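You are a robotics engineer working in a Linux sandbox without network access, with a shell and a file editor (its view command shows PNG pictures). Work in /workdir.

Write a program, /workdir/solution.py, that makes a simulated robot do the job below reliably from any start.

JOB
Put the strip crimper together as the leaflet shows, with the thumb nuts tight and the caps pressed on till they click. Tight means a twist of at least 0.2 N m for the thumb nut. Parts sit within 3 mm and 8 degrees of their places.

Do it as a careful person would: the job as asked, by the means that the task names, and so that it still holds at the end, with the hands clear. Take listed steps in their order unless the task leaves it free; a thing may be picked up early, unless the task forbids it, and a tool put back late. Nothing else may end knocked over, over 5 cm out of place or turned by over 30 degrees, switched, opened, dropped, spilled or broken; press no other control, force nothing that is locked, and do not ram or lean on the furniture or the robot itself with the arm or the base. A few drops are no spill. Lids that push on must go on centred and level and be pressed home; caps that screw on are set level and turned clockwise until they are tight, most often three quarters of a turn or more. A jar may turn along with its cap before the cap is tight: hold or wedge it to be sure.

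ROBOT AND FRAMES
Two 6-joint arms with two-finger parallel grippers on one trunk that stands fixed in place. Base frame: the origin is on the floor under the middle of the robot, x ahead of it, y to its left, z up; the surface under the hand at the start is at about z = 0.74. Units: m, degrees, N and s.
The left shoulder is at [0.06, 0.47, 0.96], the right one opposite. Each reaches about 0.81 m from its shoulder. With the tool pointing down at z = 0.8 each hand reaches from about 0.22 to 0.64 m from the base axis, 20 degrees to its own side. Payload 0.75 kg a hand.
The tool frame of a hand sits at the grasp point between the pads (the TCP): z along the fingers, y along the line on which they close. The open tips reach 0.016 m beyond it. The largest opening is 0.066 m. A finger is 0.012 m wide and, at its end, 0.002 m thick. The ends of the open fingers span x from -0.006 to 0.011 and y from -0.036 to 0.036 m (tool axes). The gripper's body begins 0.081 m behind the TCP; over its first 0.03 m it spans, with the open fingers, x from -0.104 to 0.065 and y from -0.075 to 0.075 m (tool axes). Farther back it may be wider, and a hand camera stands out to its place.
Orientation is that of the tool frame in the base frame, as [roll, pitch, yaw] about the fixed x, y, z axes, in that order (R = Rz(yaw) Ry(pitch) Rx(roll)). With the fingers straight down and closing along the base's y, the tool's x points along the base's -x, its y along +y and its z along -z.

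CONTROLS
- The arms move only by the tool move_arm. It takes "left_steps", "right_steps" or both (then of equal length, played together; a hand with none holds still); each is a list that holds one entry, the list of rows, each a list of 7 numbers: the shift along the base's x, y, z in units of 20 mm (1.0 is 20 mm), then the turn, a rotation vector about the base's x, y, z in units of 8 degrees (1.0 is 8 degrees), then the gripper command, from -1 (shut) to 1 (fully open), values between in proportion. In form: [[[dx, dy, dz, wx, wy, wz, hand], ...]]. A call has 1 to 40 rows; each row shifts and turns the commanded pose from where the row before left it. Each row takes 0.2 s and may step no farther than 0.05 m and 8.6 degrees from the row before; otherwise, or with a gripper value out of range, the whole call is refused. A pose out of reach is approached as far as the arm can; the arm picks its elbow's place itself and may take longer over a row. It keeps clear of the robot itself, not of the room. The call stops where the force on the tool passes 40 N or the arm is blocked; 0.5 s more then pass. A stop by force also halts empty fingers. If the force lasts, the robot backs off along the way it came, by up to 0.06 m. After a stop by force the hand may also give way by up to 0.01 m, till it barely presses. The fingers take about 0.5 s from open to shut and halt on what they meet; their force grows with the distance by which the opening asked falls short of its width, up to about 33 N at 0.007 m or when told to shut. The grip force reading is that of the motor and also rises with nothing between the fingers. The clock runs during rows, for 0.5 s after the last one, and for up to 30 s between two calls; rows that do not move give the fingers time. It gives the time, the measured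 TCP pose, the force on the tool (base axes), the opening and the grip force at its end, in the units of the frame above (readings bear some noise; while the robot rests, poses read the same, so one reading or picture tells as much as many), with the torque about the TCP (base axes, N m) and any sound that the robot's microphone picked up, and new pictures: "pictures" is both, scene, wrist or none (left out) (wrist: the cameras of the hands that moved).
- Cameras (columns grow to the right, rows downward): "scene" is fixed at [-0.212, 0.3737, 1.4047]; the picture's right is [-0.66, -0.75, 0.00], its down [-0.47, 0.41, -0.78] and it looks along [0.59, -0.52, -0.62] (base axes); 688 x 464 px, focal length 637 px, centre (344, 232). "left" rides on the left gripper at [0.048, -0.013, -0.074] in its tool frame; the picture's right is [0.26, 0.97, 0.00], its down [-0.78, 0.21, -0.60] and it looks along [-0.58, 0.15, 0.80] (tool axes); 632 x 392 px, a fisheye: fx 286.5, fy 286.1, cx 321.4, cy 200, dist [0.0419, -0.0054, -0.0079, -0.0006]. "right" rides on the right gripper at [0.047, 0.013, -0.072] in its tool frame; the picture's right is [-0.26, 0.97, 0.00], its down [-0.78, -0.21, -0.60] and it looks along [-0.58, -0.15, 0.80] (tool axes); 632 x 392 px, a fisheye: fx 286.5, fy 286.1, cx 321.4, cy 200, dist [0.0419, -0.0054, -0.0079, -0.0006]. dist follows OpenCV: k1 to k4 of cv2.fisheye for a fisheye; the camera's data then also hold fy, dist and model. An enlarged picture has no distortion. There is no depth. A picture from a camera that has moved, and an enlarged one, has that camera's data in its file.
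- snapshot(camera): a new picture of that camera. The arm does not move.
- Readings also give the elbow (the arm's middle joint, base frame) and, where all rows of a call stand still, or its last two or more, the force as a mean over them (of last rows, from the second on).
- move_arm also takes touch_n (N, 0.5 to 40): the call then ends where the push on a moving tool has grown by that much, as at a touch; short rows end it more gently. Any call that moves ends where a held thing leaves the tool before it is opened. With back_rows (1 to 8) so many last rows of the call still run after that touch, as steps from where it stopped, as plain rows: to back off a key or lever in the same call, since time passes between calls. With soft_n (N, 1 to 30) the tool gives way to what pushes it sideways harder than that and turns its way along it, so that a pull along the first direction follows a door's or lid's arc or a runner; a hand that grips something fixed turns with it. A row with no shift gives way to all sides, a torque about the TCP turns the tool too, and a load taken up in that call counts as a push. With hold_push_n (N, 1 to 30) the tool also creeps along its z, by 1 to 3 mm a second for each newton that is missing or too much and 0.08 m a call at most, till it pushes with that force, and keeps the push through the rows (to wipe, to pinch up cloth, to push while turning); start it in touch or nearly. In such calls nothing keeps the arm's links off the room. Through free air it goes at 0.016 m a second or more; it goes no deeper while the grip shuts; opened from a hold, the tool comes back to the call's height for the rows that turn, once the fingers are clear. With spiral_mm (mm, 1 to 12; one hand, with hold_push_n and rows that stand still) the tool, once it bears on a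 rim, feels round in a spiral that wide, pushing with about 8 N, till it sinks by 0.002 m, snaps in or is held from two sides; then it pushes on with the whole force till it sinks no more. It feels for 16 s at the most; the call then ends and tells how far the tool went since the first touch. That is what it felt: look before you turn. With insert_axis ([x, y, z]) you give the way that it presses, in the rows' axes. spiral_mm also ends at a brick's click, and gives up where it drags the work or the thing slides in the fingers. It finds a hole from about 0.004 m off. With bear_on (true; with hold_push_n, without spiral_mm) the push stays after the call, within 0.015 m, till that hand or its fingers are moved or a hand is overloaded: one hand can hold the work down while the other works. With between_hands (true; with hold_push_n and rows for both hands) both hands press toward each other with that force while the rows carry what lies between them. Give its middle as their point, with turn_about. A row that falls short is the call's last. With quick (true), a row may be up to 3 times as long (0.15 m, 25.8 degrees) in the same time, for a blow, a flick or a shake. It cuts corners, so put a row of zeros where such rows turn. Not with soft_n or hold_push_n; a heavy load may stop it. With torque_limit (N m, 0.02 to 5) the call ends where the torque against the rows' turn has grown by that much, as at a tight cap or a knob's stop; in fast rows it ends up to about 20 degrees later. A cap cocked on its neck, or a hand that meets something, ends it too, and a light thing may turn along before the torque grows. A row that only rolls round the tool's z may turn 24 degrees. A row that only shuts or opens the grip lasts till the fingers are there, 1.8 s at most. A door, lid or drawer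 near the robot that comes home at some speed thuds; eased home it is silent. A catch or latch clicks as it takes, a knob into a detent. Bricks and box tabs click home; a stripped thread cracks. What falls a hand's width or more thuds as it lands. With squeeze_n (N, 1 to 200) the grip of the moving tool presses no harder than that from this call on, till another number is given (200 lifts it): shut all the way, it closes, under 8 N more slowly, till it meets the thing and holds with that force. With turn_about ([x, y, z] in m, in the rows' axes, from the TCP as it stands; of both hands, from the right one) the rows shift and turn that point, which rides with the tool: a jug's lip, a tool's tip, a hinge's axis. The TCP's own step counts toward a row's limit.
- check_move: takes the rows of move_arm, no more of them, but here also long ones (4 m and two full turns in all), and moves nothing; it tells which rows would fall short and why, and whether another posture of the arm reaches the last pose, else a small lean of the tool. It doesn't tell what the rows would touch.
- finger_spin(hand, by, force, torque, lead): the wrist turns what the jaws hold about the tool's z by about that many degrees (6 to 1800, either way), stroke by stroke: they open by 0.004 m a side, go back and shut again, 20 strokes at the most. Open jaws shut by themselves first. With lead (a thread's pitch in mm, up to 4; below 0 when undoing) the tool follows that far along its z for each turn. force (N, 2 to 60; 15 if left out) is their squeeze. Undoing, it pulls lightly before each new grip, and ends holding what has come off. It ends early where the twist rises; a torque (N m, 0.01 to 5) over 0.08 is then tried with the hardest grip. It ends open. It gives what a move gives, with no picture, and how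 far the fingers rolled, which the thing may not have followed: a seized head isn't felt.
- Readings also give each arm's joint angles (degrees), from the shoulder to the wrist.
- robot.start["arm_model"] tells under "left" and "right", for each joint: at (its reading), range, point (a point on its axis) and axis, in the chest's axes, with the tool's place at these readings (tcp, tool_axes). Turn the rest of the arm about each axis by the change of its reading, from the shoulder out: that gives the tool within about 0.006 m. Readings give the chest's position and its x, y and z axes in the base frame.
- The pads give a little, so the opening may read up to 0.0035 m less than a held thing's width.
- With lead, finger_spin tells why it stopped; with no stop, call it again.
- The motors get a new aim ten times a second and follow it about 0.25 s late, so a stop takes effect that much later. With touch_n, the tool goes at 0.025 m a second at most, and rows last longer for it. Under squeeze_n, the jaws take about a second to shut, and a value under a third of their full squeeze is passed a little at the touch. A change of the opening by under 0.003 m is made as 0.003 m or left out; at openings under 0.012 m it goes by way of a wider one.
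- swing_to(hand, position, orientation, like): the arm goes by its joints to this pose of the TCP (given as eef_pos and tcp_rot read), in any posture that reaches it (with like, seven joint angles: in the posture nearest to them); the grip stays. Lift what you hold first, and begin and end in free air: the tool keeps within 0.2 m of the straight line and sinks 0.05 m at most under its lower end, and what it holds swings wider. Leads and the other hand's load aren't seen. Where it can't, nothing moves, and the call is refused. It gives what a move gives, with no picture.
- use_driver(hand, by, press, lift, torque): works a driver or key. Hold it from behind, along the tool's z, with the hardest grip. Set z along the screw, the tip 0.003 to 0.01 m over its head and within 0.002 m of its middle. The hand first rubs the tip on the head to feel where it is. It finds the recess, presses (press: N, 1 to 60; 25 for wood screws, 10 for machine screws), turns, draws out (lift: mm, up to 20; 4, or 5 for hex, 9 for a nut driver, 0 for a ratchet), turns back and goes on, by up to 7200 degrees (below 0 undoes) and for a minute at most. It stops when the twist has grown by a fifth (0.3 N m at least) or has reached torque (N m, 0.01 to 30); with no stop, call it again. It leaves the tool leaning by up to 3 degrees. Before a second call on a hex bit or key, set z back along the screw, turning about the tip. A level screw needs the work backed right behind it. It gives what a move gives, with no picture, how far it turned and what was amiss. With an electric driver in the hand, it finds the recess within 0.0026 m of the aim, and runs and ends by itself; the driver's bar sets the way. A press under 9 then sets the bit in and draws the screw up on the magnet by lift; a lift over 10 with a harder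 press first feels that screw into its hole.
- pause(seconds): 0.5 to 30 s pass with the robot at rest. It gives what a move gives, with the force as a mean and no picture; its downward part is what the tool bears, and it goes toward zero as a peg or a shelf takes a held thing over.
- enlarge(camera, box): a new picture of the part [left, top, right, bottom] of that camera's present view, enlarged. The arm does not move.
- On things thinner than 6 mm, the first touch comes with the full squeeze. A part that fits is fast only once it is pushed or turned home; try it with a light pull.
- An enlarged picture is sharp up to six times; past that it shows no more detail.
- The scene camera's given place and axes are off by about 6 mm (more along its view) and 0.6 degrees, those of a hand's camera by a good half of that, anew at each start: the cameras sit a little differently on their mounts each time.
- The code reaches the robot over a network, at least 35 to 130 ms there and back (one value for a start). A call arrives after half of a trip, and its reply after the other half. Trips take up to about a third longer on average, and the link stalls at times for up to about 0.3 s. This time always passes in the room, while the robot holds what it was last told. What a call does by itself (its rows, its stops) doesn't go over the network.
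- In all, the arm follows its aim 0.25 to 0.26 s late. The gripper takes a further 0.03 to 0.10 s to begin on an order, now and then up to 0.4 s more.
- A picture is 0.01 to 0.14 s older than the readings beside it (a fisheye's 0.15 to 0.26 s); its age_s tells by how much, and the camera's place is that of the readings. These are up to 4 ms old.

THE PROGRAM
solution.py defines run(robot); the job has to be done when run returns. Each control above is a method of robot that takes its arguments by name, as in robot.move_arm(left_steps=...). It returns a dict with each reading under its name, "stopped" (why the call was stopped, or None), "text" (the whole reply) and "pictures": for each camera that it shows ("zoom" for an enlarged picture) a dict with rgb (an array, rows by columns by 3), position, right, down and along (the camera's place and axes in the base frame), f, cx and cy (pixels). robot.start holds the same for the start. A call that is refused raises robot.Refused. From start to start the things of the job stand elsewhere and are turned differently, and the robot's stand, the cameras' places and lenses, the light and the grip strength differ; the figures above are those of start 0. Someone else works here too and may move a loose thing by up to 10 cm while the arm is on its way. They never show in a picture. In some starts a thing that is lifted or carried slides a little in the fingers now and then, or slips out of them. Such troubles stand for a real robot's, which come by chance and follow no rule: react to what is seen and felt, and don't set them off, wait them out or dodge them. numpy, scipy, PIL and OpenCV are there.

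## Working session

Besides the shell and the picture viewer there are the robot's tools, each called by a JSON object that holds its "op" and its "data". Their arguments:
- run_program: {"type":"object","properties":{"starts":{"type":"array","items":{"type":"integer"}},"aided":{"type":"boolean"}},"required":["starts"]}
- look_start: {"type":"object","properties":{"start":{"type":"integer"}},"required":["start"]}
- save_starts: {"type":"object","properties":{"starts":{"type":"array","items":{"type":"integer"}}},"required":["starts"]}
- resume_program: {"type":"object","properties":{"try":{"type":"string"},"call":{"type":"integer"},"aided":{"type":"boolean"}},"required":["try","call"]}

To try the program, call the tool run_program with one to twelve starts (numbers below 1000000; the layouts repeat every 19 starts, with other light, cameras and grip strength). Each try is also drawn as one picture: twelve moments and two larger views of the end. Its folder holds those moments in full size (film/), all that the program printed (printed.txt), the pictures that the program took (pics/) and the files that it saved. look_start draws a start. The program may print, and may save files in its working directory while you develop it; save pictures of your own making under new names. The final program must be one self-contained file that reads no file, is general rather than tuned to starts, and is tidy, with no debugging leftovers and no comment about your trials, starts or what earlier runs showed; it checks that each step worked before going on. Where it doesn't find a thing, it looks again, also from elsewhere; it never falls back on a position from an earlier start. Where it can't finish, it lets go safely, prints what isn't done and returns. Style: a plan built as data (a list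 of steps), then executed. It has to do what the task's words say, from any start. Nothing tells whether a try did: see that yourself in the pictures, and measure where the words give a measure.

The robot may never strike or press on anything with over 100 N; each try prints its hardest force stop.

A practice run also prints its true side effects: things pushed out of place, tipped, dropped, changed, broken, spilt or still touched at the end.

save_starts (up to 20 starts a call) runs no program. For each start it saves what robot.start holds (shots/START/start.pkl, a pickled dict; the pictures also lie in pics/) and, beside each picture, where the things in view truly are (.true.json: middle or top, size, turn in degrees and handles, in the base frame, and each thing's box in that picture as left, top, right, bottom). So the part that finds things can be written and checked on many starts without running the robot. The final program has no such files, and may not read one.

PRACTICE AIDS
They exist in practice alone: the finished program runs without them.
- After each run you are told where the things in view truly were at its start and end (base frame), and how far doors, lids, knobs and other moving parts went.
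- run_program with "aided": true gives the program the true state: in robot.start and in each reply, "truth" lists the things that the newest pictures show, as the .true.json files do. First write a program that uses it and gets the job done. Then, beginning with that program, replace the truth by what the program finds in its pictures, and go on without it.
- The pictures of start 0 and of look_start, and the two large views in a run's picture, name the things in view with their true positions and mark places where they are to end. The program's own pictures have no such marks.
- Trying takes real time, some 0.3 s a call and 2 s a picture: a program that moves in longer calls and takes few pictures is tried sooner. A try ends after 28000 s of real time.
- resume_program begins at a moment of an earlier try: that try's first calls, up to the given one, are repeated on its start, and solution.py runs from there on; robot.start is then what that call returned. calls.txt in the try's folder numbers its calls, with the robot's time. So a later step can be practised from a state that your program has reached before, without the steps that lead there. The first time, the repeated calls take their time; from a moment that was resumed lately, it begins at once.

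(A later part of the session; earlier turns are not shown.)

```bash
cd /workdir; ls runs/037_start430/pics/*.png | sed 's/.*\///' | awk -F_ '$1>=285 && $1<=365' | tr '\n' ' '; cat mont.py; sed -n 225,272p runs/037_start430/calls.txt | cut -c1-120 | tr '\n' ';'
```

```text
285_zoom.png 295_zoom.png 298_zoom.png 301_zoom.png 309_zoom.png 316_zoom.png 320_zoom.png 332_zoom.png 335_zoom.png 336_zoom.png 337_zoom.png 339_zoom.png 341_zoom.png 343_zoom.png 345_zoom.png 348_zoom.png 352_zoom.png 355_zoom.png 358_zoom.png 362_zoom.png 364_zoom.png import sys, cv2, numpy as np
def mont(files, out, cols=2, w=None, label=True):
    ims=[cv2.imread(f) if isinstance(f,str) else f for f in files]
    if w: ims=[cv2.resize(i,(w,int(i.shape[0]*w/i.shape[1])),interpolation=cv2.INTER_AREA) for i in ims]
    H=max(i.shape[0] for i in ims); W=max(i.shape[1] for i in ims)
    rows=(len(ims)+cols-1)//cols
    M=np.zeros((rows*H,cols*W,3),np.uint8)
    for k,i in enumerate(ims):
        i=i.copy()
        if label and isinstance(files[k],str):
            cv2.putText(i,files[k].split('/')[-1][:-4] if 'shots' not in files[k] else files[k].split('/')[1],(3,14),0,0.5,(0,255,255),1)
        M[(k//cols)*H:(k//cols)*H+i.shape[0],(k%cols)*W:(k%cols)*W+i.shape[1]]=i
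    cv2.imwrite(out,M)
if __name__=='__main__':
    mont(sys.argv[4:],sys.argv[1],int(sys.argv[2]),int(sys.argv[3]) or None)
225 283.4 s swing_to;226 285.5 s move_arm;227 285.6 s enlarge;228 288.9 s move_arm;229 289.0 s enlarge;230 289.1 s enlarge;231 289.2 s enlarge;232 291.2 s move_arm;233 291.3 s enlarge;234 293.6 s move_arm;235 293.6 s enlarge;236 296.3 s move_arm;237 296.3 s enlarge;238 296.7 s enlarge;239 299.6 s move_arm;240 301.3 s move_arm;241 301.4 s enlarge;242 302.6 s move_arm;243 303.8 s move_arm;244 305.3 s move_arm;245 306.7 s move_arm;246 308.3 s move_arm;247 311.5 s move_arm;248 311.6 s enlarge;249 311.7 s enlarge;250 312.9 s move_arm;251 312.9 s enlarge;252 313.1 s enlarge;253 314.1 s move_arm;254 315.2 s move_arm;255 316.2 s move_arm;256 320.0 s move_arm;257 320.9 s move_arm;258 322.3 s move_arm;259 323.8 s move_arm;260 325.0 s move_arm;261 325.1 s enlarge;262 326.1 s move_arm;263 327.9 s move_arm;264 327.9 s enlarge;265 329.8 s move_arm;266 331.4 s move_arm;267 331.4 s enlarge;268 332.7 s move_arm;269 334.3 s move_arm;270 335.9 s move_arm;271 337.2 s move_arm;272 338.9 s move_arm;
```

```bash
cd /workdir; cd runs/037_start430/pics; python3 ../../../mont.py /workdir/tmp/m.png 4 400 285_zoom.png 295_zoom.png 298_zoom.png 301_zoom.png 309_zoom.png 316_zoom.png 320_zoom.png 332_zoom.png 335_zoom.png 336_zoom.png 337_zoom.png 339_zoom.png; ls ../film; ls ..
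```

```text
00_0s.png
01_27s.png
02_52s.png
03_102s.png
04_129s.png
05_163s.png
06_205s.png
07_255s.png
08_316s.png
09_439s.png
10_546s.png
11_665s.png
calls.txt
film
film.png
pics
printed.txt
solution.py
```

View /workdir/tmp/m.png

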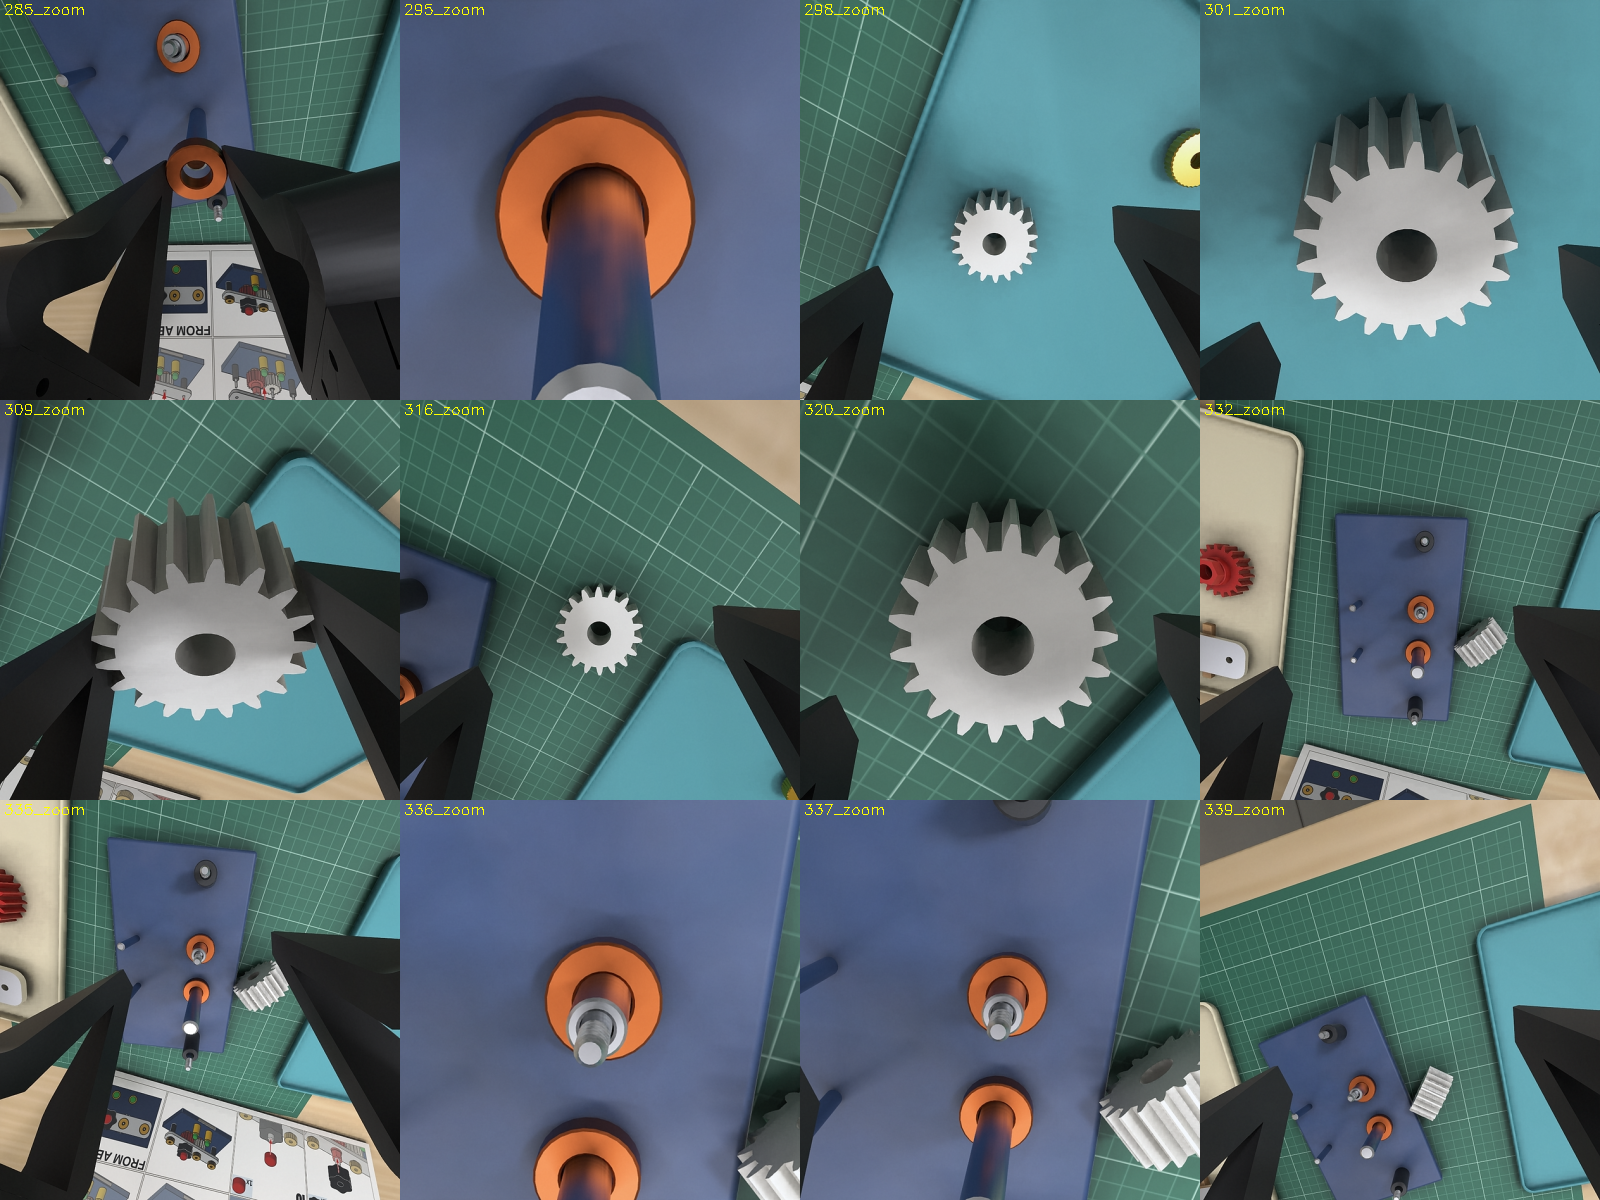

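```bash
cd /workdir; wc -l src/*.py; grep -n "TILTS\|tumbl\|rim_grasps\|turn_up\|lie_of\|glints\|may_lean" src/*.py
```

```text
  104 src/1_head.py
  163 src/2_vision.py
  196 src/3_shapes.py
  251 src/4_arm.py
   98 src/5_calib.py
  204 src/6_detect.py
  919 src/7_job.py
 1935 total
src/1_head.py:5:a collar that has tumbled is first turned upright.  PLAN lists the leaflet's steps; each is checked before the next.
src/6_detect.py:21:TILTS = {NUT: (0, 35, 90, 180), COLLAR: (0, 90)}    # how these may come to lie when they fall
src/6_detect.py:32:    tumbled: bool = False
src/6_detect.py:128:def glints(look, kind, surface):
src/6_detect.py:143:def lie_of(look, kind, point):
src/6_detect.py:161:    for tilt in TILTS[kind]:
src/7_job.py:82:def rim_grasps(part):
src/7_job.py:83:    """The poses at which a hand may hold a tumbled part across its rim, from above or from aslant."""
src/7_job.py:102:    top = part.kind.span(part.T)[1] if part.tumbled else part.T[2, 3] + part.kind.height
src/7_job.py:227:            for fallen in self.tumbled_in(look, kind, seen) if kind in TILTS else ():
src/7_job.py:231:    def tumbled_in(self, look, kind, seen):
src/7_job.py:233:        points = [point for point in glints(look, kind, TABLE + SURFACES) if not self.over_base(point)]
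src/7_job.py:234:        points += [point for point in glints(look, kind, self.base[2, 3]) if self.between_posts(point, .018)]
src/7_job.py:238:        parts = [lie_of(look.arm.look(point + EZ * .01, .028), kind, point) for point in points if point[0] < leaflet]
src/7_job.py:239:        return [part for part in parts if part.tumbled and part.match > .75]
src/7_job.py:362:        A tumbled part is held so that a lean of the hand can bring it upright, or at least nearer to that.
src/7_job.py:371:            if part.tumbled:
src/7_job.py:378:        if part.tumbled:
src/7_job.py:379:            hands = rim_grasps(part)
src/7_job.py:392:        log('grasp', kind.name, arm.side, 'yaw', round(wrap(heading(hand) + np.pi) / DEG), 'lean', round(np.arcsin(-hand[2, 0]) / DEG), 'tumbled' * int(part.tumbled), 'cost', round(cost(hand), 1))  #D
src/7_job.py:401:        spread = [(4 if part.tumbled else .4) * DEG] * 2 + [3 * DEG, .002, .002, .002]
src/7_job.py:403:                       scatter(part.T, (EX, EY), .003), turned=part.tumbled)
src/7_job.py:407:        middle, turned = part.middle, rotvec(fit.T[:3, :3] @ part.T[:3, :3].T)[2] * bool(kind.period or part.tumbled)
src/7_job.py:430:        self.held = Part(part.kind, inv(arm.hand()) @ part.T, tumbled=part.tumbled)
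src/7_job.py:476:        A tumbled part also needs room for the hand to lean both ways.
src/7_job.py:493:        while part.tumbled and left.min() < 100:
src/7_job.py:495:            if all(self.may_lean(point, lean, HOLDS[part.kind].width, obstacles) for lean in LEANS[[-1, 0]]):
src/7_job.py:501:    def may_lean(self, point, lean, width, obstacles):
src/7_job.py:507:    def turn_up(self, point):
src/7_job.py:508:        """Sets a tumbled part down as nearly upright as the hand can lean, or else squarely on its rim or head."""
src/7_job.py:528:        if self.held.tumbled:
src/7_job.py:529:            return self.turn_up(point)
src/7_job.py:553:            if arm is self.right and arm.reach(part.middle) < REACH and not part.tumbled:
```

```bash
cd /workdir; cat src/1_head.py; cat src/6_detect.py
```

```text
"""Assembles the strip crimper.

The hand cameras do all the measuring: edge models of the fingers, the base and the parts are fitted to their
pictures.  The right hand assembles; what lies out of its reach is first set down where it can take it, and a nut or
a collar that has tumbled is first turned upright.  PLAN lists the leaflet's steps; each is checked before the next.
"""
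from collections import namedtuple
from contextlib import contextmanager, suppress
from dataclasses import dataclass, replace
from itertools import cycle, product

import cv2
import numpy as np
from scipy.optimize import least_squares
from scipy.spatial.transform import Rotation

MM, DEG = 1e-3, np.pi / 180
EX, EY, EZ = np.eye(3)


from dev import log, checkpoint  #D
class Trouble(Exception):
    """A step did not work."""


class Missing(Trouble):
    """A part is nowhere to be seen."""


# ---------------------------------------------------------------------------------------------------- poses

def rot(vector):
    return cv2.Rodrigues(np.asarray(vector, float))[0]


def rotvec(R):
    return Rotation.from_matrix(R).as_rotvec()


def pose(R=np.eye(3), p=(0, 0, 0)):
    T = np.eye(4)
    T[:3, :3], T[:3, 3] = R, p
    return T


def shift(p):
    return pose(p=p)


def turn(vector, about=(0, 0, 0)):
    R = rot(vector)
    return pose(R, about - R @ about)


def twist(x):
    """The pose for six numbers: a rotation vector and a shift."""
    return pose(rot(x[:3]), x[3:])


def untwist(T):
    return np.r_[rotvec(T[:3, :3]), T[:3, 3]]


def inv(T):
    return pose(T[:3, :3].T, -T[:3, :3].T @ T[:3, 3])


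def apply(T, points):
    return np.asarray(points) @ T[:3, :3].T + T[:3, 3]


def norm(v):
    return np.linalg.norm(v, axis=-1)


def unit(v):
    return v / (norm(v)[..., None] + 1e-15)


def radial(angle):
    return np.stack([np.cos(angle), np.sin(angle), np.zeros_like(angle)], -1)


def wrap(angle, period=2 * np.pi):
    return (angle + period / 2) % period - period / 2


def heading(T):
    return np.arctan2(T[1, 0], T[0, 0])


def tilt_of(T):
    return np.arctan2(norm(T[:2, 2]), T[2, 2])


def upright(p, yaw=0.):
    return pose(rot(EZ * yaw), p)


def downward(yaw, lean=0.):
    """A hand pointing down, its camera looking toward `yaw`, its fingertips leaning that way by `lean`."""
    return rot(EZ * yaw) @ rot(-EY * lean) @ np.diag([-1., 1, -1])


# --------------------------------------------------------------------------------------- finding parts

# What each kind shows from above: the rings on its top, the colour of the band between two radii as ranges of
# log(red / green), log(blue / green) and log(brightness), and the share of its edges that can be told from afar.
Looks = namedtuple('Looks', 'rings band colour plain', defaults=(1.,))
BLACK, PALE = ((-.22, .22), (-.28, .22), (0, 4.75)), ((-.25, .2), (-.17, .2), (4.35, 9))
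RED = (.45, 2), (-.28, .2), (0, 9)
LOOKS = {
    SLEEVE: Looks((3.6, 7.8), (4.5, 7), BLACK, .9),
    KNOB: Looks((6.3,), (8, 18), BLACK),
    BUSH: Looks((3.7, 5.7), (4.2, 5.2), ((-.4, .25), (-.2, .2), (4.1, 9))),
    PLAIN: Looks((6.3,), (8, 17), PALE),
    BRIDGE: Looks((12.4,), (14, 18), PALE),
    COLLAR: Looks((6.7, 12.7), (8, 11.5), ((.25, .9), (-.85, -.15), (0, 9)), .85),
    GUIDE: Looks((3.6, 10.8), (5, 9.5), ((0, .4), (-1.9, -.55), (0, 9)), .8),
    NUT: Looks((3.7, 12.5), (5, 11), ((-.08, .45), (-1.4, -.15), (0, 9))),
    GREEN_CAP: Looks((7.9,), (0, 6), ((-1.5, -.3), (-1.2, -.3), (0, 9))),
    RED_CAP: Looks((10.9,), (0, 9), RED),
    DRIVING: Looks((6.3,), (7.3, 9), RED),
}
TILTS = {NUT: (0, 35, 90, 180), COLLAR: (0, 90)}    # how these may come to lie when they fall
CELL = MM
SURFACES = 2 * MM       # trays and mats lie about this much, give or take as much, above the table
RESTS = .013            # the height of the blocks that the bridge plate comes on


@dataclass(eq=False)
class Part:
    kind: Kind
    T: np.ndarray
    match: float = 1.
    tumbled: bool = False

    @property
    def middle(self):
        return apply(self.T, EZ * self.kind.height / 2)


def footprint(look, height):
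    """The ranges of x and y that a picture shows on a level plane."""
    camera, picture = look.arm.camera(look.q), look.picture
    corners = (np.array([[0, 0], [0, 1], [1, 0], [1, 1]]) * picture.size - picture.centre) / picture.focal
    rays = unit(np.c_[corners, np.ones(4)] @ camera[:3, :3].T)
    hits = camera[:2, 3] + rays[:, :2] * ((camera[2, 3] - height) / np.maximum(-rays[:, 2], .5))[:, None]
    return (np.arange(low, high, CELL) for low, high in zip(hits.min(0), hits.max(0)))


def edge_field(rgb):
    """Colour edges as complex numbers: the square of their contrast, at twice the angle of their normal."""
    logs = np.log(rgb + 20)
    return ((cv2.Sobel(logs, -1, 0, 1) + 1j * cv2.Sobel(logs, -1, 1, 0)) ** 2).mean(2) / 64


def agreement(field, kernel):
    """How well edges run as a kernel has them, at each place."""
    return sum(cv2.filter2D(np.float32(part(field)), -1, part(kernel), borderType=cv2.BORDER_CONSTANT)
               for part in (np.real, np.imag))


def ring_kernel(inner, outer):
    half = int(outer) + 2
    at = np.add.outer(np.arange(-half, half + 1), 1j * np.arange(-half, half + 1))
    weight = np.clip(abs(at) - inner + 1, 0, 1) * np.clip(outer - abs(at) + 1, 0, 1)
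    return weight / weight.sum() * np.exp(2j * np.angle(at))


def scatter(T, axes, distance):
    """Poses that lie round another along two axes."""
    return [shift((a * axes[0] + b * axes[1]) * distance) @ T for a, b in product((-1, 0, 1), repeat=2) if a or b]


def fit_part(look, kind, T, spread, reach, others=(), turned=False):
    """Fits a part near the pose `T` in the room, or near some `others`; it may be `turned` about its axis."""
    camera, covered = look.arm.camera(look.q), look.arm.covers(look.opening)
    fits = []
    for start in T, *others:
        start = inv(camera) @ start
        if turned and 0 < kind.period < np.pi:
            turns = np.arange(-kind.period / 2, kind.period / 2, min(kind.period / 8, 3 * DEG))
            start = best_pose(look.picture, [start @ turn(EZ * angle) for angle in turns], kind.model, covered, 4)
        fits.append(fit_edges(look.picture, start, kind.model, covered, spread, reach, pivot=EZ * kind.height / 2))
    fit = max(fits, key=lambda fit: fit.match * fit.count)
    return fit._replace(T=camera @ fit.T, match=min(fit.match / kind.clarity, 1))


def spot(look, sought, expected=()):
    """The parts that stand upright in a picture, of some kinds and with their feet at some heights: (kind, foot).

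    Those that are `expected` are also found if glare washes their colour out.
    """
    eye, level = look.arm.camera(look.q)[:3, 3], min(foot for _, foot in sought) + .018
    xs, ys = footprint(look, level)
    rgb, seen = flattened(look, level, xs, ys)
    field = edge_field(rgb)
    field = field / (abs(field) + .02 ** 2) * seen
    logs = np.log(rgb + 10)
    shades = logs[..., 0] - logs[..., 1], logs[..., 2] - logs[..., 1], logs.mean(2)
    found = []
    for kind, foot in sought:
        rings, band, colour, plain = LOOKS[kind]
        top = foot + kind.height - kind.dome
        scale = (eye[2] - level) / (eye[2] - top)
        centres = eye[:2] + (plane(xs, ys, 0)[..., :2] - eye[:2]) / scale
        right_colour = np.all([(shade > low) & (shade < high) for shade, (low, high) in zip(shades, colour)], 0)
        share = cv2.filter2D(np.float32(right_colour & seen), -1, abs(ring_kernel(*np.multiply(band, scale))))
        for part in expected:
            if part.kind is kind:
                share = np.maximum(share, .85 * (norm(centres - part.middle[:2]) < .018))
        if share.max() < .6:
            continue
        roundness = np.min([agreement(field, ring_kernel(r * scale, r * scale)) for r in rings], 0)
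        score = roundness * share * (share > .6)
        peaks = np.argwhere((score > .42) & (score == cv2.dilate(score, np.ones((15, 15)))))
        for i, j in sorted(peaks, key=lambda peak: -score[tuple(peak)])[:5]:
            T = upright([*centres[i, j], foot])
            if kind is BRIDGE:
                turns = [T @ turn(EZ * angle) @ shift(-EX * SHAFT.x) for angle in np.arange(0, 360, 2) * DEG]
                camera = look.arm.camera(look.q)
                T = camera @ best_pose(look.picture, [inv(camera) @ T for T in turns], kind.model,
                                       look.arm.covers(look.opening), 5)
            fit = fit_part(look, kind, T, [.4 * DEG, .4 * DEG, 5 * DEG, .004, .004, .003], .003, turned=True)
            match = min(fit.match / plain, 1)
            if match > .6 and abs(fit.T[2, 3] - foot) < .009:
                found.append(Part(kind, fit.T, match * score[i, j] ** .5))
    return distinct(found)


def glints(look, kind, surface):
    """Places on a level surface that show a patch of a brass or bronze part's size and colour, the plainest first."""
    level = surface + .012
    xs, ys = footprint(look, level)
    rgb, seen = flattened(look, level, xs, ys)
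    red, green, blue = np.log(cv2.GaussianBlur(rgb, (0, 0), 2) + 10).transpose(2, 0, 1)
    low, high = LOOKS[kind].colour[0]
    warmth = cv2.GaussianBlur((red - blue).clip(0) * (red - green > low) * (red - green < high) * seen, (0, 0), 4)
    beside = np.pad(np.where(seen, warmth, .5), 22, constant_values=.5)
    around = [beside[i:i + len(xs), j:j + len(ys)] for i, j, _ in np.int32(22 + 22 * radial(np.arange(12) * 30 * DEG))]
    glow = warmth - np.sort(around, 0)[-2]
    peaks = np.argwhere((glow > .25) & (glow == cv2.dilate(glow, np.ones((25, 25)))))
    return [np.array([xs[i], ys[j], surface]) for i, j in sorted(peaks, key=lambda peak: -glow[tuple(peak)])]


def lie_of(look, kind, point):
    """The part that has fallen near a point of a level surface, whichever way up, from an enlarged picture."""
    picture, camera, covered = look.picture, inv(look.arm.camera(look.q)), look.arm.covers(look.opening)
    pixels = picture.focal[0] / norm(apply(camera, point))
    field = edge_field(cv2.GaussianBlur(picture.smooth, (0, 0), .25 * MM * pixels))
    field = np.pad(field / (abs(field) + (.04 / MM / pixels) ** 2), 1)
    shifts = plane(*[np.arange(-.009, .0091, .0006)] * 2, 0).reshape(-1, 3)
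    moves = picture.pixel(apply(camera, point + shifts)) - picture.pixel(apply(camera, point))

    def best_place(tilt, yaw):
        T = turn(EZ * yaw * DEG) @ turn(EY * tilt * DEG)
        T = kind.laid_at(T, point) @ T
        _, u, n = project(picture, camera @ T, in_sight(picture, camera @ T, kind.model, covered))
        at = np.int32(u + moves[:, None] + 1.5).clip(0, picture.size + 1)
        scores = (field[at[..., 1], at[..., 0]] * (n @ [1j, 1]).conj() ** 2).real.sum(1) / (len(n) + 1)
        return scores.max(), shift(shifts[scores.argmax()]) @ T

    fits, spread = [], [6 * DEG] * 3 + [.003] * 3
    for tilt in TILTS[kind]:
        for yaws in np.arange(0, 360, 6).reshape(4, -1) if tilt % 180 else [[0]]:
            T = max((best_place(tilt, yaw) for yaw in yaws), key=lambda place: place[0])[1]
            fits.append(fit_part(look, kind, T, spread, .0015, scatter(T, (EX, EY), .001), turned=True))
    log('lies', kind.name, point.round(3), *[f'{tilt_of(fit.T) / DEG:.0f}:{fit.match:.2f}' for fit in fits])  #D
    fit = max(fits, key=lambda fit: fit.match + .1 * (fit.T[2, 2] < -.9))   # a nut on its head also fits as upright
    return Part(kind, fit.T, fit.match, tilt_of(fit.T) > 12 * DEG)


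def distinct(parts):
    """Of sightings that stand in each other's place, the best."""
    kept = []
    for part in sorted(parts, key=lambda part: -part.match):
        if all(norm((part.middle - other.middle)[:2]) > .8 * (part.kind.radius + other.kind.radius) for other in kept):
            kept.append(part)
    return kept


def find_trays(looks, table):
    """The poses of the trays, from pictures that together show the table."""
    cell, top = 2 * MM, table + TRAY_RIM
    xs, ys = np.arange(.1, .75, cell), np.arange(-.8, .5, cell)
    fields, seen = zip(*((edge_field(rgb), seen) for rgb, seen in (flattened(look, top, xs, ys) for look in looks)))
    field = sum(f / (abs(f) + .03 ** 2) * s for f, s in zip(fields, seen)) / np.maximum(sum(seen), 1)
    yaws, scores, trays = np.arange(-45, 45, 1.5) * DEG, [], []
    for yaw in yaws:
        places, normals = (TRAY_EDGES[:, k] @ rot(EZ * yaw).T for k in (0, 2))
        kernel = np.zeros((191, 191), complex)
        kernel[(*(np.round(places[:, :2] / cell).astype(int) + 95).T,)] = (normals @ [1, 1j, 0]) ** 2 / len(places)
        scores.append(agreement(field, kernel))
    scores = np.array(scores)
    while scores.max() > .68:
        k, i, j = np.unravel_index(scores.argmax(), scores.shape)
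        trays.append(upright([xs[i], ys[j], top], yaws[k]))
        scores[:, (abs(xs - xs[i])[:, None] < .24) & (abs(ys - ys[j]) < .24)] = 0
    return trays


def refit_tray(look, tray):
    """The pose of a tray, put right if a picture shows enough of its rim."""
    camera = look.arm.camera(look.q)
    fit = fit_edges(look.picture, inv(camera) @ tray, lambda eye: TRAY_EDGES, look.arm.covers(look.opening),
                    [.01 * DEG, .01 * DEG, DEG, .003, .003, .0001], .006)
    return upright((camera @ fit.T)[:3, 3], heading(camera @ fit.T)) if fit.count > 25 and fit.match > .6 else tray
```

```bash
cd /workdir; sed -n 1,580p src/7_job.py | grep -v '#D$' | head -c 29500
```

```text
# ------------------------------------------------------------------------------------------------- the plan

# A step sets a part on a post.  `gates` are the heights above the base at which its foot meets something that it
# has to slide over, `seat` is where its foot ends, and `finish` names what makes it fast.
Step = namedtuple('Step', 'kind post gates seat finish', defaults=('slide_home',))
PLAN = [
    Step(SLEEVE, STUD_A, (.053,), 0),
    Step(SLEEVE, STUD_C, (.053,), 0),
    Step(BUSH, STUD_B, (.053,), 0),
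    Step(COLLAR, STUD_B, (.034,), 0),
    Step(COLLAR, SHAFT, (.073,), 0),
    Step(PLAIN, STUD_B, (.034,), .009),
    Step(DRIVING, SHAFT, (.073, .033), .009),
    Step(GUIDE, PIN_A, (.039,), 0),
    Step(GUIDE, PIN_B, (.039,), 0),
    Step(GREEN_CAP, PIN_A, (.039,), .0305, 'press'),
    Step(GREEN_CAP, PIN_B, (.039,), .0305, 'press'),
    Step(BRIDGE, STUD_B._replace(name='studs', x=0), (.056, .053, .044), .034),
    Step(NUT, STUD_B, (.053,), .041, 'screw'),
    Step(NUT, STUD_A, (.053,), .041, 'screw'),
    Step(NUT, STUD_C, (.053,), .041, 'screw'),
    Step(KNOB, SHAFT, (.061, .056), .044),
    Step(RED_CAP, SHAFT, (.073,), .0645, 'press'),
]

# How each kind is taken: the fingertips' height above its foot, its width between them, and the headings of the
# hand in its frame, as (first, step).
Hold = namedtuple('Hold', 'height width headings', defaults=((0, 5 * DEG),))
HOLDS = {
    SLEEVE: Hold(.013, .016), BUSH: Hold(.013, .012), GUIDE: Hold(.012, .022), COLLAR: Hold(.0012, .026),
    GREEN_CAP: Hold(.0035, .016), RED_CAP: Hold(.003, .022), NUT: Hold(.002, .026),
    PLAIN: Hold(.008, .046, (0, 20 * DEG)), DRIVING: Hold(.008, .046, (0, 20 * DEG)),
    KNOB: Hold(.007, .05, (30 * DEG, 60 * DEG)), BRIDGE: Hold(-.005, .04, (0, 180 * DEG)),
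}
ROOM = .011         # by so much the fingers open wider than a part
TABLE = .74
ON_TABLE = [(kind, TABLE + SURFACES) for kind in LOOKS] + [(BRIDGE, TABLE + RESTS)]
LEDGES = 0, .033, .041  # where a part may land on the base: on its top, on a roller or on the bridge plate
CLEAR = TABLE + .115    # what passes at this height clears everything on the table
REACH = .563        # so far from its shoulder a hand gets with ease at the table from straight above
LEANS = np.arange(-35, 46, 5) * DEG     # so far a hand can lean before its body or its camera meets the table
TOUCH = 9           # an upward force on a hand, in N, that its joints' friction does not feign as it sinks
THREAD = .046       # a nut slides down to this height by itself
STROKE = 158 * DEG  # the wrist rolls so far either way
# The reading of the twist, in N m, that shows a nut to be tight at the first try, at the second and so on.  It has to
# lie above 0.2 by the wrist's friction and by its noise, which counts for less the more often it is read.
TIGHT = .33, .31, .29, .27, .25, .23


def hand_points(width):
    """Points on the outside of a hand that is open round something, and on its fingers as they hold that."""
    opening = min(width + ROOM, WIDEST)
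    faces = (HALF_WIDTH, INNER_FACE, width), (HALF_WIDTH, INNER_FACE, opening), (OUTER_HALF_WIDTH, OUTER_FACE, opening)
    points = [(x * (half[0] + half[1] * d), y * (apart / 2 + face[0] + face[1] * d), -d) for half, face, apart in faces
              for d in (0, .004, .008, .013, .02, .03, .04, .05, .06) for x in np.linspace(-1, 1, 5) for y in (-1, 1)]
    points += [(x, y * (opening / 2 + out), -.05) for x in np.linspace(-.024, .024, 7) for y in (-1, 1)
               for out in np.linspace(.008, .05, 7)]
    points += product((.032, .058), (-.024, 0, .024), (-.075,))
    points += product(np.linspace(-.107, .062, 9), np.linspace(-.075, .075, 11), (-.097, -.127))
    return np.array(points)


def headroom(hand, kind, surface):
    """How far a hand round a part stays above a level surface, less a margin that grows from its fingertips back."""
    points = hand_points(HOLDS[kind].width)
    return (apply(hand, points)[:, 2] + .12 * points[:, 2]).min() - surface


def grasp(kind, yaw, lean=0.):
    """The pose of a hand that holds a part, in the part's frame."""
    height = max(HOLDS[kind].height, .002 + .006 * np.sin(lean)) if lean else HOLDS[kind].height
    return pose(downward(yaw, lean), EZ * height - radial(yaw) * TIPS[0, 3] * (kind is NUT))


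def grasps(part, lean=0.):
    """The poses in the room at which a hand may hold a part."""
    first, step = HOLDS[part.kind].headings
    level = upright(part.T[:3, 3], heading(part.T))
    return [level @ grasp(part.kind, first + yaw, lean) for yaw in np.arange(0, 2 * np.pi - 1e-3, step)]


def rim_grasps(part):
    """The poses at which a hand may hold a tumbled part across its rim, from above or from aslant."""
    _, bottom, top = part.kind.solids[0]
    middle, floor = part.T @ shift(EZ * (bottom + top) / 2), part.kind.span(part.T)[0]
    hands = [middle @ pose(downward(yaw * DEG, lean * DEG))
             for yaw in range(0, 360, 10) for lean in range(-180, 180, 5)]
    hands = [hand @ shift(EZ * depth) for hand in hands for depth in (.003, 0, -.002)
             if hand[2, 2] < -.68 and abs(hand[2, 1]) < .45]
    return [hand for hand in hands if headroom(hand, part.kind, floor) > MM]


def awry(kind, T):
    """What it costs to let a part go at a pose: least if it settles upright, more if on its rim or on its head."""
    tilt = tilt_of(T) / DEG
    tilt = tilt if kind is NUT else min(tilt, 180 - tilt)
    return np.interp(tilt, (0, 30, 45, 75, 90, 105, 120, 150, 180), (0, 4, 40, 16, 12, 16, 40, 24, 20))


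def above(part, hand, gap):
    """The pose straight above that of a hand at which its fingertips clear a part's top by a gap."""
    top = part.kind.span(part.T)[1] if part.tumbled else part.T[2, 3] + part.kind.height
    return shift(EZ * (top + gap - hand[2, 3])) @ hand


def lean_for(reach):
    """How far a hand has to lean to get at a place so far from its shoulder."""
    return np.arcsin(min((reach - REACH) / .18 + .05, .7)) if reach > REACH else 0.


def extent(kind):
    """The radius of a ball round a part's middle that shows it with some margin."""
    return .11 if kind is BRIDGE else 1.5 * max(kind.radius, kind.height / 2) + .005


def posts_of(kind, T):
    """Upright cylinders (x, y, radius, bottom, top) that stand in for a part."""
    if kind is BRIDGE:
        return [(*apply(T, EX * x)[:2], .021, T[2, 3], T[2, 3] + kind.height) for x in np.linspace(-.076, .076, 11)]
    if tilt_of(T) > 20 * DEG:
        return [(*apply(T, EZ * kind.height / 2)[:2], kind.radius, *kind.span(T))]
    return [(*T[:2, 3], np.max(r), T[2, 3] + z0, T[2, 3] + z1 + kind.dome) for r, z0, z1 in kind.solids]


class Job:
    def __init__(self, robot):
        self.robot = robot
        self.right, self.left = self.arms = Arm(robot, 'right'), Arm(robot, 'left')
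        self.base = None        # its pose
        self.trays = []         # their poses
        self.loose = []         # the parts that lie about
        self.fitted = []        # the parts on the base, with their poses in its frame
        self.held = None        # the part in a hand, with its pose in that hand
        self.fast = False       # whether the present step's part has clicked or is tight
        self.blocked = []       # poses of a hand at which something was in its way
        self.missed = {}        # where a part of each kind was last missed
        self.busy = self.right  # the arm that is over the table; the other one is parked

    # ---- getting to know the arms and the table

    def park(self, arm):
        arm.rise(CLEAR)
        arm.travel(pose(downward(0), [.3, arm.shoulder[1] * .9, TABLE + .21]))

    def use(self, arm):
        if arm is not self.busy:
            self.park(self.busy)
            self.busy = arm
        return arm

    def go_over(self, arm, hand):
        """Takes a hand, and what it holds, over everything else to a pose or to where it is above that."""
        clear = CLEAR + (max(self.held.T[2, 3], 0) if self.held else 0)
        self.use(arm).rise(clear)
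        arm.travel(arm.over(hand, clear))

    def survey(self, x, y, yaw=0.):
        arm = self.right if y < -.03 else self.left
        arm.grip = WIDEST
        self.go_over(arm, arm.view(np.array([x, y, TABLE]), .35, yaw))
        return arm.look()

    def prepare(self):
        mounts = []
        for arm in self.arms:
            arm.anchor()
            arm.grip = .04
            self.park(arm)
            for lean in 0, -20 * DEG, 20 * DEG:
                arm.glide(pose(downward(0, lean), arm.hand()[:3, 3]))
                look = arm.look(arm.hand()[:3, 3], .045)
                mount = fit_mount(look)
                if mount.match > .8:
                    break
            else:
                raise Trouble(f'the {arm.side} camera does not show its fingers')
            mounts.append(mount)
            arm.mount = inv(mount.T)
            arm.gains = white_balance(look)
        self.busy = self.left
        looks = [self.survey(x, y) for x, y in zip(cycle((.37, .46)), np.arange(.37, -.74, -.1))]
        share, slab = max((blue_slab(look, TABLE) for look in looks), key=lambda slab: slab[0])
        if share < .3:
            raise Trouble('the base is not to be seen')
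        middle, sightings = slab[:3, 3], []
        for arm, distance, yaw, lean in [(self.right, .35, 0, -20), (self.right, .28, -70, -10),
                                         (self.right, .26, 0, 10), (self.right, .24, 70, 0), (self.right, .22, 20, -10),
                                         (self.left, .42, 0, 10), (self.left, .44, -25, 20)]:
            try:
                self.go_over(arm, arm.view(middle, distance, arm.bearing(middle) + yaw * DEG, lean * DEG))
            except Trouble:
                continue
            look = arm.look()
            if any(seen.arm is arm for seen, _ in sightings):
                fit = fit_edges(look.picture, inv(arm.camera()) @ self.base, base_model, arm.covers(arm.opening),
                                [DEG] * 3 + [.006] * 3, .01)
            else:
                fit = fit_base_afresh(look, TABLE)
            if fit.match > .62:
                sightings.append((look, fit))
                self.base = calibrate(self.arms, mounts, sightings, TABLE)
                middle = self.base[:3, 3]
        if not all(any(look.arm is arm for look, _ in sightings) for arm in self.arms):
            raise Trouble('the base could not be measured')
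        self.loose = distinct([part for look in looks for part in self.loose_in(look)])
        self.trays = find_trays(looks, TABLE)

    def over_base(self, point):
        return (abs(apply(inv(self.base), point)[:2]) < BASE_HALF).all()

    def between_posts(self, point, room):
        posts = apply(self.base, [[post.x, post.y, 0] for post in POSTS])
        return self.over_base(point) and norm((posts - point)[:, :2]).min() > room

    def loose_in(self, look):
        """The loose parts that a look shows; one of a kind that has gone missing may also lie on the base."""
        expected = [part for kind in LOOKS for part in self.stock(kind)]
        sought = [(kind, foot) for kind, foot in ON_TABLE if self.wanted(kind)] or ON_TABLE
        seen = [part for part in spot(look, sought, expected) if not self.over_base(part.middle)]
        for kind in (kind for kind in self.missed if kind is not BRIDGE and self.wanted(kind)):
            seen += [part for part in spot(look, [(kind, self.base[2, 3] + ledge) for ledge in LEDGES])
                     if self.between_posts(part.middle, kind.radius)]
            for fallen in self.tumbled_in(look, kind, seen) if kind in TILTS else ():
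                seen = [fallen] + [part for part in seen if norm((part.middle - fallen.middle)[:2]) > kind.radius]
        return seen

    def tumbled_in(self, look, kind, seen):
        """The parts of a kind that are not upright; what may be one is enlarged, from where the look was taken."""
        points = [point for point in glints(look, kind, TABLE + SURFACES) if not self.over_base(point)]
        points += [point for point in glints(look, kind, self.base[2, 3]) if self.between_posts(point, .018)]
        feet = [part.T[:3, 3] for part in seen if part.kind is kind]
        points = feet + [point for point in points if all(norm(foot - point) > .015 for foot in feet)]
        leaflet = max(T[0, 3] for T in [self.base] + self.trays) + .17
        parts = [lie_of(look.arm.look(point + EZ * .01, .028), kind, point) for point in points if point[0] < leaflet]
        return [part for part in parts if part.tumbled and part.match > .75]

    def note(self, look):
        """Puts right what is known of the loose parts; gives those that the look shows."""
        self.trays = [refit_tray(look, tray) for tray in self.trays]
        seen, known = self.loose_in(look), []
        camera, covered = inv(look.arm.camera(look.q)), look.arm.covers(look.opening)
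        for part in self.loose:
            X = apply(camera @ part.T, circle(part.kind.radius, part.kind.height, 8)[:, 0])
            if (look.picture.shows(look.picture.pixel(X), 10) & ~covered(X)).all():
                part.match *= .6
            if part.match > .25 and not any(new.kind is part.kind and norm(new.middle - part.middle) < .012
                                            for new in seen):
                known.append(part)
        self.loose = distinct(seen + known)
        return [part for part in seen if part in self.loose]

    # ---- keeping clear

    def obstacles(self, but=None):
        """Upright cylinders (x, y, radius, bottom, top) for what stands on the table."""
        top = self.base[2, 3]
        found = [(*apply(self.base, [post.x, post.y, 0])[:2], post.radius, top, top + post.height) for post in POSTS]
        found += [(*apply(self.base, [x, y, 0])[:2], .014, TABLE, top)
                  for x in np.linspace(-.088, .088, 10) for y in np.linspace(-.048, .048, 6)]
        for part in self.fitted:
            found += posts_of(part.kind, self.base @ part.T)
        for part in (part for kind in LOOKS for part in self.stock(kind) if part is not but):
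            found += posts_of(part.kind, part.T)
        return np.array(found)

    @contextmanager
    def trying(self, hand):
        """Remembers the pose of a hand if something goes wrong there, so that another is tried next."""
        try:
            yield
        except (Trouble, self.robot.Refused):
            self.blocked.append(hand)
            raise

    def crowding(self, hand, width, obstacles):
        """How near a hand that comes down to this pose gets to things, to the leaflet behind them or to the robot."""
        X = apply(hand, hand_points(width))
        near = obstacles[norm(obstacles[:, :2] - hand[:2, 3]) < .2]
        beside, below = norm(X[:, None, :2] - near[:, :2]) - near[:, 2], near[:, 4] - X[:, 2:]
        gaps, sunk = np.maximum(beside, MM - below).min(0), np.where(beside < MM, below, 0).max(0).clip(0)
        rims = np.array([np.maximum(abs(beyond_rim(tray, X)) - TRAY_WALL / 2, 2 * (X[:, 2] - tray[2, 3])).min()
                         for tray in self.trays])
        behind = (X[:, 0] - .4 * (X[:, 2] - TABLE)).max() - obstacles[:, 0].max() - .03
        before = .23 + .03 * abs(hand[0, 1]) + .15 * hand[::2, 0].clip(0).prod() - apply(hand, -EZ * .1)[0]
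        tried = sum(norm((hand - other)[:3, 3]) < .015 and abs(hand[:3, 1] @ other[:3, 1]) > .96
                    for other in self.blocked)
        return (3 * np.sum(np.clip(1 - gaps / .008, 0, 3) ** 2) + 12 * np.sum(np.clip(1 - rims / .006, 0, 2) ** 2)
                + sunk.sum() / .002 + max(behind, 0) / .01 + max(before, 0) / .001 + 4 * tried)

    def easiest(self, arm, hands, cost):
        """Of some poses of a hand, the one within reach that costs least."""
        best, least = None, np.inf
        for rank, hand in sorted(((cost(hand), hand) for hand in hands), key=lambda pair: pair[0]):
            q = arm.solve(hand) if rank < least else None
            rank = np.inf if q is None else rank + .3 * q[5] ** 2 + .3 * abs(q[5] - arm.q[5])
            if rank < least and arm.solve(arm.over(hand, CLEAR)) is not None:
                best, least = hand, rank
        return best

    # ---- finding a part

    def arm_for(self, part):
        right, left = (arm.reach(part.middle) for arm in self.arms)
        return self.right if right < max(left, .62) else self.left

    def wanted(self, kind):
        return sum(step.kind is kind for step in PLAN) - sum(part.kind is kind for part in self.fitted)

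    def stock(self, kind):
        """The surest sightings of a kind, as many as are still to be fitted."""
        parts = sorted((part for part in self.loose if part.kind is kind), key=lambda part: -part.match)
        return parts[:self.wanted(kind)]

    def choose(self, kind):
        """The loose part of a kind that lies in the way on the base, or else is nearest to the right hand."""
        def cost(part):
            return self.right.reach(part.middle) + .3 * (part.match < .6) - self.over_base(part.middle)
        return min((part for part in self.stock(kind) if part.match > .5), default=None, key=cost)

    def miss(self, kind, point):
        """Takes note that a part should be somewhere about a point, whichever way up."""
        self.missed[kind] = point
        self.loose.append(Part(kind, upright(point), .55))

    def search(self, kind):
        """Goes over the table again, seeing it from other sides, till a part of a kind shows."""
        for x, yaw in (.42, 0), (.32, -50), (.5, 40):
            for y in sorted(np.arange(.45, -.8, -.13), key=lambda y: abs(y - self.missed.get(kind, EX)[1])):
                try:
                    self.note(self.survey(x, y, yaw * DEG * np.sign(y + .03)))
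                except Trouble:
                    continue
                if self.choose(kind):
                    return self.choose(kind)
        raise Missing(f'no {kind.name} is to be seen')

    def find(self, kind):
        """A part of a kind, with a fresh look at it by the hand that is to take it."""
        for _ in range(6):
            part = self.choose(kind) or self.search(kind)
            arm = self.arm_for(part)
            arm.grip = WIDEST
            for distance, lean in (.28 if kind is BRIDGE else .2, -12 * DEG), (.3, 5 * DEG):
                self.go_over(arm, arm.view(part.middle, distance, lean=lean))
                look = arm.look()
                for seen in self.note(look):
                    if seen.kind is kind and norm(seen.middle - part.middle) < .025:
                        return seen
            part.match, self.missed[kind] = min(part.match, .5), part.middle
        raise Trouble(f'no {kind.name} stays in sight')

    # ---- taking a part

    def choose_grasp(self, part, lean=0.):
        """The best way to hold a part; next to a rim that may be a little higher or to one side.

        A tumbled part is held so that a lean of the hand can bring it upright, or at least nearer to that.
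        """
        arm, kind, obstacles = self.busy, part.kind, self.obstacles(but=part)
        if self.over_base(part.middle):
            obstacles = obstacles[obstacles[:, 4] > self.base[2, 3]]
        hands = usual = grasps(part, lean)

        def cost(hand):
            middle = apply(inv(hand), part.middle)
            if part.tumbled:
                odd = min(awry(kind, pose(downward(0, lean)) @ inv(hand) @ part.T) for lean in LEANS)
                odd += middle[2] / .003 + 5 * abs(hand[2, 1])
            else:
                odd = norm(middle - apply(inv(usual[0]), part.middle)) / .0015
            return self.crowding(hand, HOLDS[kind].width, obstacles) + odd

        if part.tumbled:
            hands = rim_grasps(part)
        elif kind is BRIDGE:
            up = max(part.T[2, 3] + 1.2 * MM - usual[0][2, 3], 0) * (part.T[2, 3] < TABLE + (TRAY_FLOOR + RESTS) / 2)
            hands = [shift(EZ * up) @ hand for hand in usual]
            seat = self.base @ shift([0, SHAFT.y, .06]) @ inv(part.T)
            hands = [hand for hand in hands if arm.solve(seat @ hand) is not None] or hands
        elif any(abs(beyond_rim(tray, part.middle)) < kind.radius + .012 for tray in self.trays):
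            ups = np.arange(0, min(kind.height - kind.dome - HOLDS[kind].height - .0015, .008), .0035)
            sides = (0,) if kind is NUT else (-.0025, 0, .0025)
            hands = [shift(EZ * up) @ hand @ shift(EX * x) for hand in usual for up in ups for x in sides]
        hand = self.easiest(arm, hands, cost)
        if hand is None:
            raise Trouble(f'no way to take the {kind.name}')
        return hand

    def take(self, part, hand):
        """Brings a hand down round a part, with a last look at it from close above, and grips it."""
        arm, kind = self.busy, part.kind
        arm.grip = min(HOLDS[kind].width + ROOM, WIDEST)
        self.go_over(arm, above(part, hand, .016))
        arm.glide(above(part, hand, .016), .02)
        spread = [(4 if part.tumbled else .4) * DEG] * 2 + [3 * DEG, .002, .002, .002]
        fit = fit_part(arm.look(part.middle, extent(kind)), kind, part.T, spread, .003,
                       scatter(part.T, (EX, EY), .003), turned=part.tumbled)
        if fit.match < .55:
            raise Trouble(f'the {kind.name} is not where it was')
        middle, turned = part.middle, rotvec(fit.T[:3, :3] @ part.T[:3, :3].T)[2] * bool(kind.period or part.tumbled)
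        part.T = fit.T
        hand = shift(part.middle - middle) @ turn(EZ * turned, middle) @ hand
        self.shut_on(part, hand)

    def shut_on(self, part, hand):
        """Puts the open fingers right round a part and shuts them; they may stay a little high if they touch down."""
        arm, least = self.busy, hand[2, 3]
        if arm.hand()[2, 3] > least + .005:
            arm.place(above(part, hand, .003), (0, 0, 0), 1.2 * MM)
            arm.glide(hand, .006, free=False)
        for attempt in range(10):
            error, touches = apply(inv(hand), arm.hand()[:3, 3]), arm.force[2] > TOUCH
            if (abs(error) < np.array([1.1, 1.3, .8]) * MM * (1 + .2 * attempt)).all():
                break
            if attempt == 9 or touches and arm.hand()[2, 3] > least + .003:
                raise Trouble(f'something is in the way of the fingers at the {part.kind.name}')
            if touches:
                hand = hand @ shift(EZ * min(error[2] - .5 * MM, 0))
            arm.nudge(hand, (0, 0, 0), free=not touches)
        arm.rest(4, grip=0)
        self.held = Part(part.kind, inv(arm.hand()) @ part.T, tumbled=part.tumbled)
        self.held.T[1, 3] = 0
        if not self.holds():
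            self.let_go()
            raise Trouble(f'the fingers missed the {part.kind.name}')

    def pick(self, part, lean=0.):
        hand = self.choose_grasp(part, lean)
        with self.trying(hand):
            self.take(part, hand)
        self.loose.remove(part)
        self.busy.glide(shift(EZ * .02) @ self.busy.hand(), .008)

    def holds(self):
        return self.held is not None and abs(self.busy.opening + 1.2 * MM - HOLDS[self.held.kind].width) < 1.3 * MM

    def measure_held(self):
        """Finds how the part lies in the fingers; it may have slid or turned there."""
        arm, kind = self.busy, self.held.kind
        if not self.holds():
            raise Trouble(f'the {kind.name} has slipped out of the fingers')
        hand, spread = arm.hand(), [3 * DEG] * 3 + [.002] * 3
        T = hand @ self.held.T
        middle = apply(T, EZ * kind.height / 2)
        fit = fit_part(arm.look(middle, extent(kind)), kind, T, spread, .002, scatter(T, hand[:3, [0, 2]].T, .0025))
        if fit.match < .7:
            starts = [hand @ shift([x, 0, z]) @ turn(EY * tilt * DEG) @ self.held.T
                      for x in (-.003, 0, .003) for z in np.arange(-.003, .016, .003) for tilt in (-16, -8, 0, 8, 16)]
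            again = fit_part(arm.look(middle, extent(kind) + .012), kind, T, spread, .0025, starts, turned=True)
            fit = again if again.match > fit.match + .05 else fit
        if fit.match < .5:
            raise Trouble(f'the {kind.name} does not lie in the fingers as it should')
        self.held.T = inv(hand) @ fit.T

    def let_go(self, room=ROOM):
        self.busy.rest()
        self.busy.rest(3, grip=HOLDS[self.held.kind].width + room)
        self.held = None

    # ---- bringing a part within the right hand's reach

    def free_spot(self, part):
        """A free place among the trays that the busy hand gets at, if may be within the right hand's easy reach.

        A tumbled part also needs room for the hand to lean both ways.
        """
        middles = np.array([T[:2, 3] for T in [self.base] + self.trays])
        low, high = np.maximum(middles.min(0) - [.17, .13], [.275, -1]), middles.max(0) + .1
        grid = plane(np.arange(low[0], high[0], .005), np.arange(low[1], high[1], .005), TABLE).reshape(-1, 3)
        obstacles = self.obstacles(but=part)
        room = [norm(grid[:, :2] - [x, y]) - r - .5 * (top - TABLE) for x, y, r, _, top in obstacles]
        room += [norm((grid - hand[:3, 3])[:, :2]) - .01 for hand in self.blocked]
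        for tray in self.trays:
            room.append(abs(beyond_rim(tray, grid)) + .008)
            grid[beyond_rim(tray, grid) < 0, 2] += TRAY_FLOOR
        room, reach = np.min(room, 0) - part.kind.radius, self.busy.reach(grid)
        cost = np.clip((.03 - room) / .008, 0, None) ** 2 + 2 * norm(grid - part.middle) + 1e3 * (reach > .66)
        cost += np.clip((reach - max(REACH - .015, self.busy.reach(part.middle))) / .04, 0, None) ** 2
        cost += (self.right.reach(grid) > REACH - .015) * (150 * self.right.reach(grid) - 75)
        left = cost + 100 * (room < .015)
        while part.tumbled and left.min() < 100:
            point = grid[left.argmin()]
            if all(self.may_lean(point, lean, HOLDS[part.kind].width, obstacles) for lean in LEANS[[-1, 0]]):
                return point
            left[norm(grid - point) < .02] = np.inf
        return grid[cost.argmin()]

    def may_lean(self, point, lean, width, obstacles):
        """Whether the busy hand has reach and room to lean by an angle at a point, some way round."""
        hands = (pose(downward(yaw * DEG, lean), point + EZ * .005) for yaw in range(0, 360, 15))
        hands = [hand for hand in hands if self.crowding(hand, width, obstacles) < 1]
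        return self.easiest(self.busy, hands, lambda hand: 0) is not None

    def turn_up(self, point):
        """Sets a tumbled part down as nearly upright as the hand can lean, or else squarely on its rim or head."""
        arm, kind, T, obstacles = self.busy, self.held.kind, self.held.T, self.obstacles()
        hands = [pose(downward(yaw * DEG, lean)) for yaw in range(0, 360, 15) for lean in LEANS]
        hands = [kind.laid_at(hand @ T, point) @ hand for hand in hands]
        hand = self.easiest(arm, [hand for hand in hands if headroom(hand, kind, point[2]) > 0],
                            lambda hand: self.crowding(hand, HOLDS[kind].width, obstacles) + awry(kind, hand @ T))
        with self.trying(shift(point)):
            if hand is None:
                raise Trouble(f'no way to turn the {kind.name} up')
            self.go_over(arm, hand)
            arm.place(shift(EZ * .012) @ hand, (0, 0, 0), 2 * MM)
            arm.glide(shift(-EZ * 1.5 * MM) @ hand, .003, free=False)
        self.let_go()
        self.miss(kind, point)
        if awry(kind, hand @ T) > 10:   # another place may leave more room to lean
            self.blocked.append(shift(point))

    def set_down(self, point):
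        if self.held.tumbled:
            return self.turn_up(point)
        arm, kind, obstacles = self.busy, self.held.kind, self.obstacles()
        point = point + EZ * max(-self.held.T[2, 3], 0)     # where the fingertips reach lower than the part
        hands = [upright(point, yaw) @ inv(self.held.T) for yaw in np.arange(0, 360, 10) * DEG]
        hand = self.easiest(arm, hands, lambda hand: self.crowding(hand, HOLDS[kind].width, obstacles))
        with self.trying(shift(point)):
            if hand is None:
                raise Trouble(f'no way to set the {kind.name} down')
            self.go_over(arm, hand)
            self.measure_held()
            hand = upright(point, heading(arm.hand() @ self.held.T)) @ inv(self.held.T)
            arm.glide(shift(EZ * .012) @ hand, .02)
            arm.glide(shift(-EZ * 2 * MM) @ hand, .003, free=False)
            T = arm.hand() @ self.held.T
            if T[2, 3] > point[2] + .005:
                raise Trouble(f'something is in the way of the {kind.name}')
        self.loose.append(Part(kind, upright(T[:3, 3], heading(T))))
        self.let_go()

    def fetch(self, kind):
        """Gets a part of a kind into the right hand."""
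        for _ in range(7):
            part, arm = self.find(kind), self.busy
            if arm is self.right and arm.reach(part.middle) < REACH and not part.tumbled:
                return self.pick(part)
            point = self.free_spot(part)
            self.pick(part, lean_for(max(arm.reach(part.middle), arm.reach(point))))
            self.set_down(point)
        raise Trouble(f'the {kind.name} stays out of reach')

    # ---- setting a part on the base

    def fit_base(self, look, base, spread, reach):
        """Fits the base near a pose, past the fingers and whatever else hides it."""
        camera, fingers = self.right.camera
```

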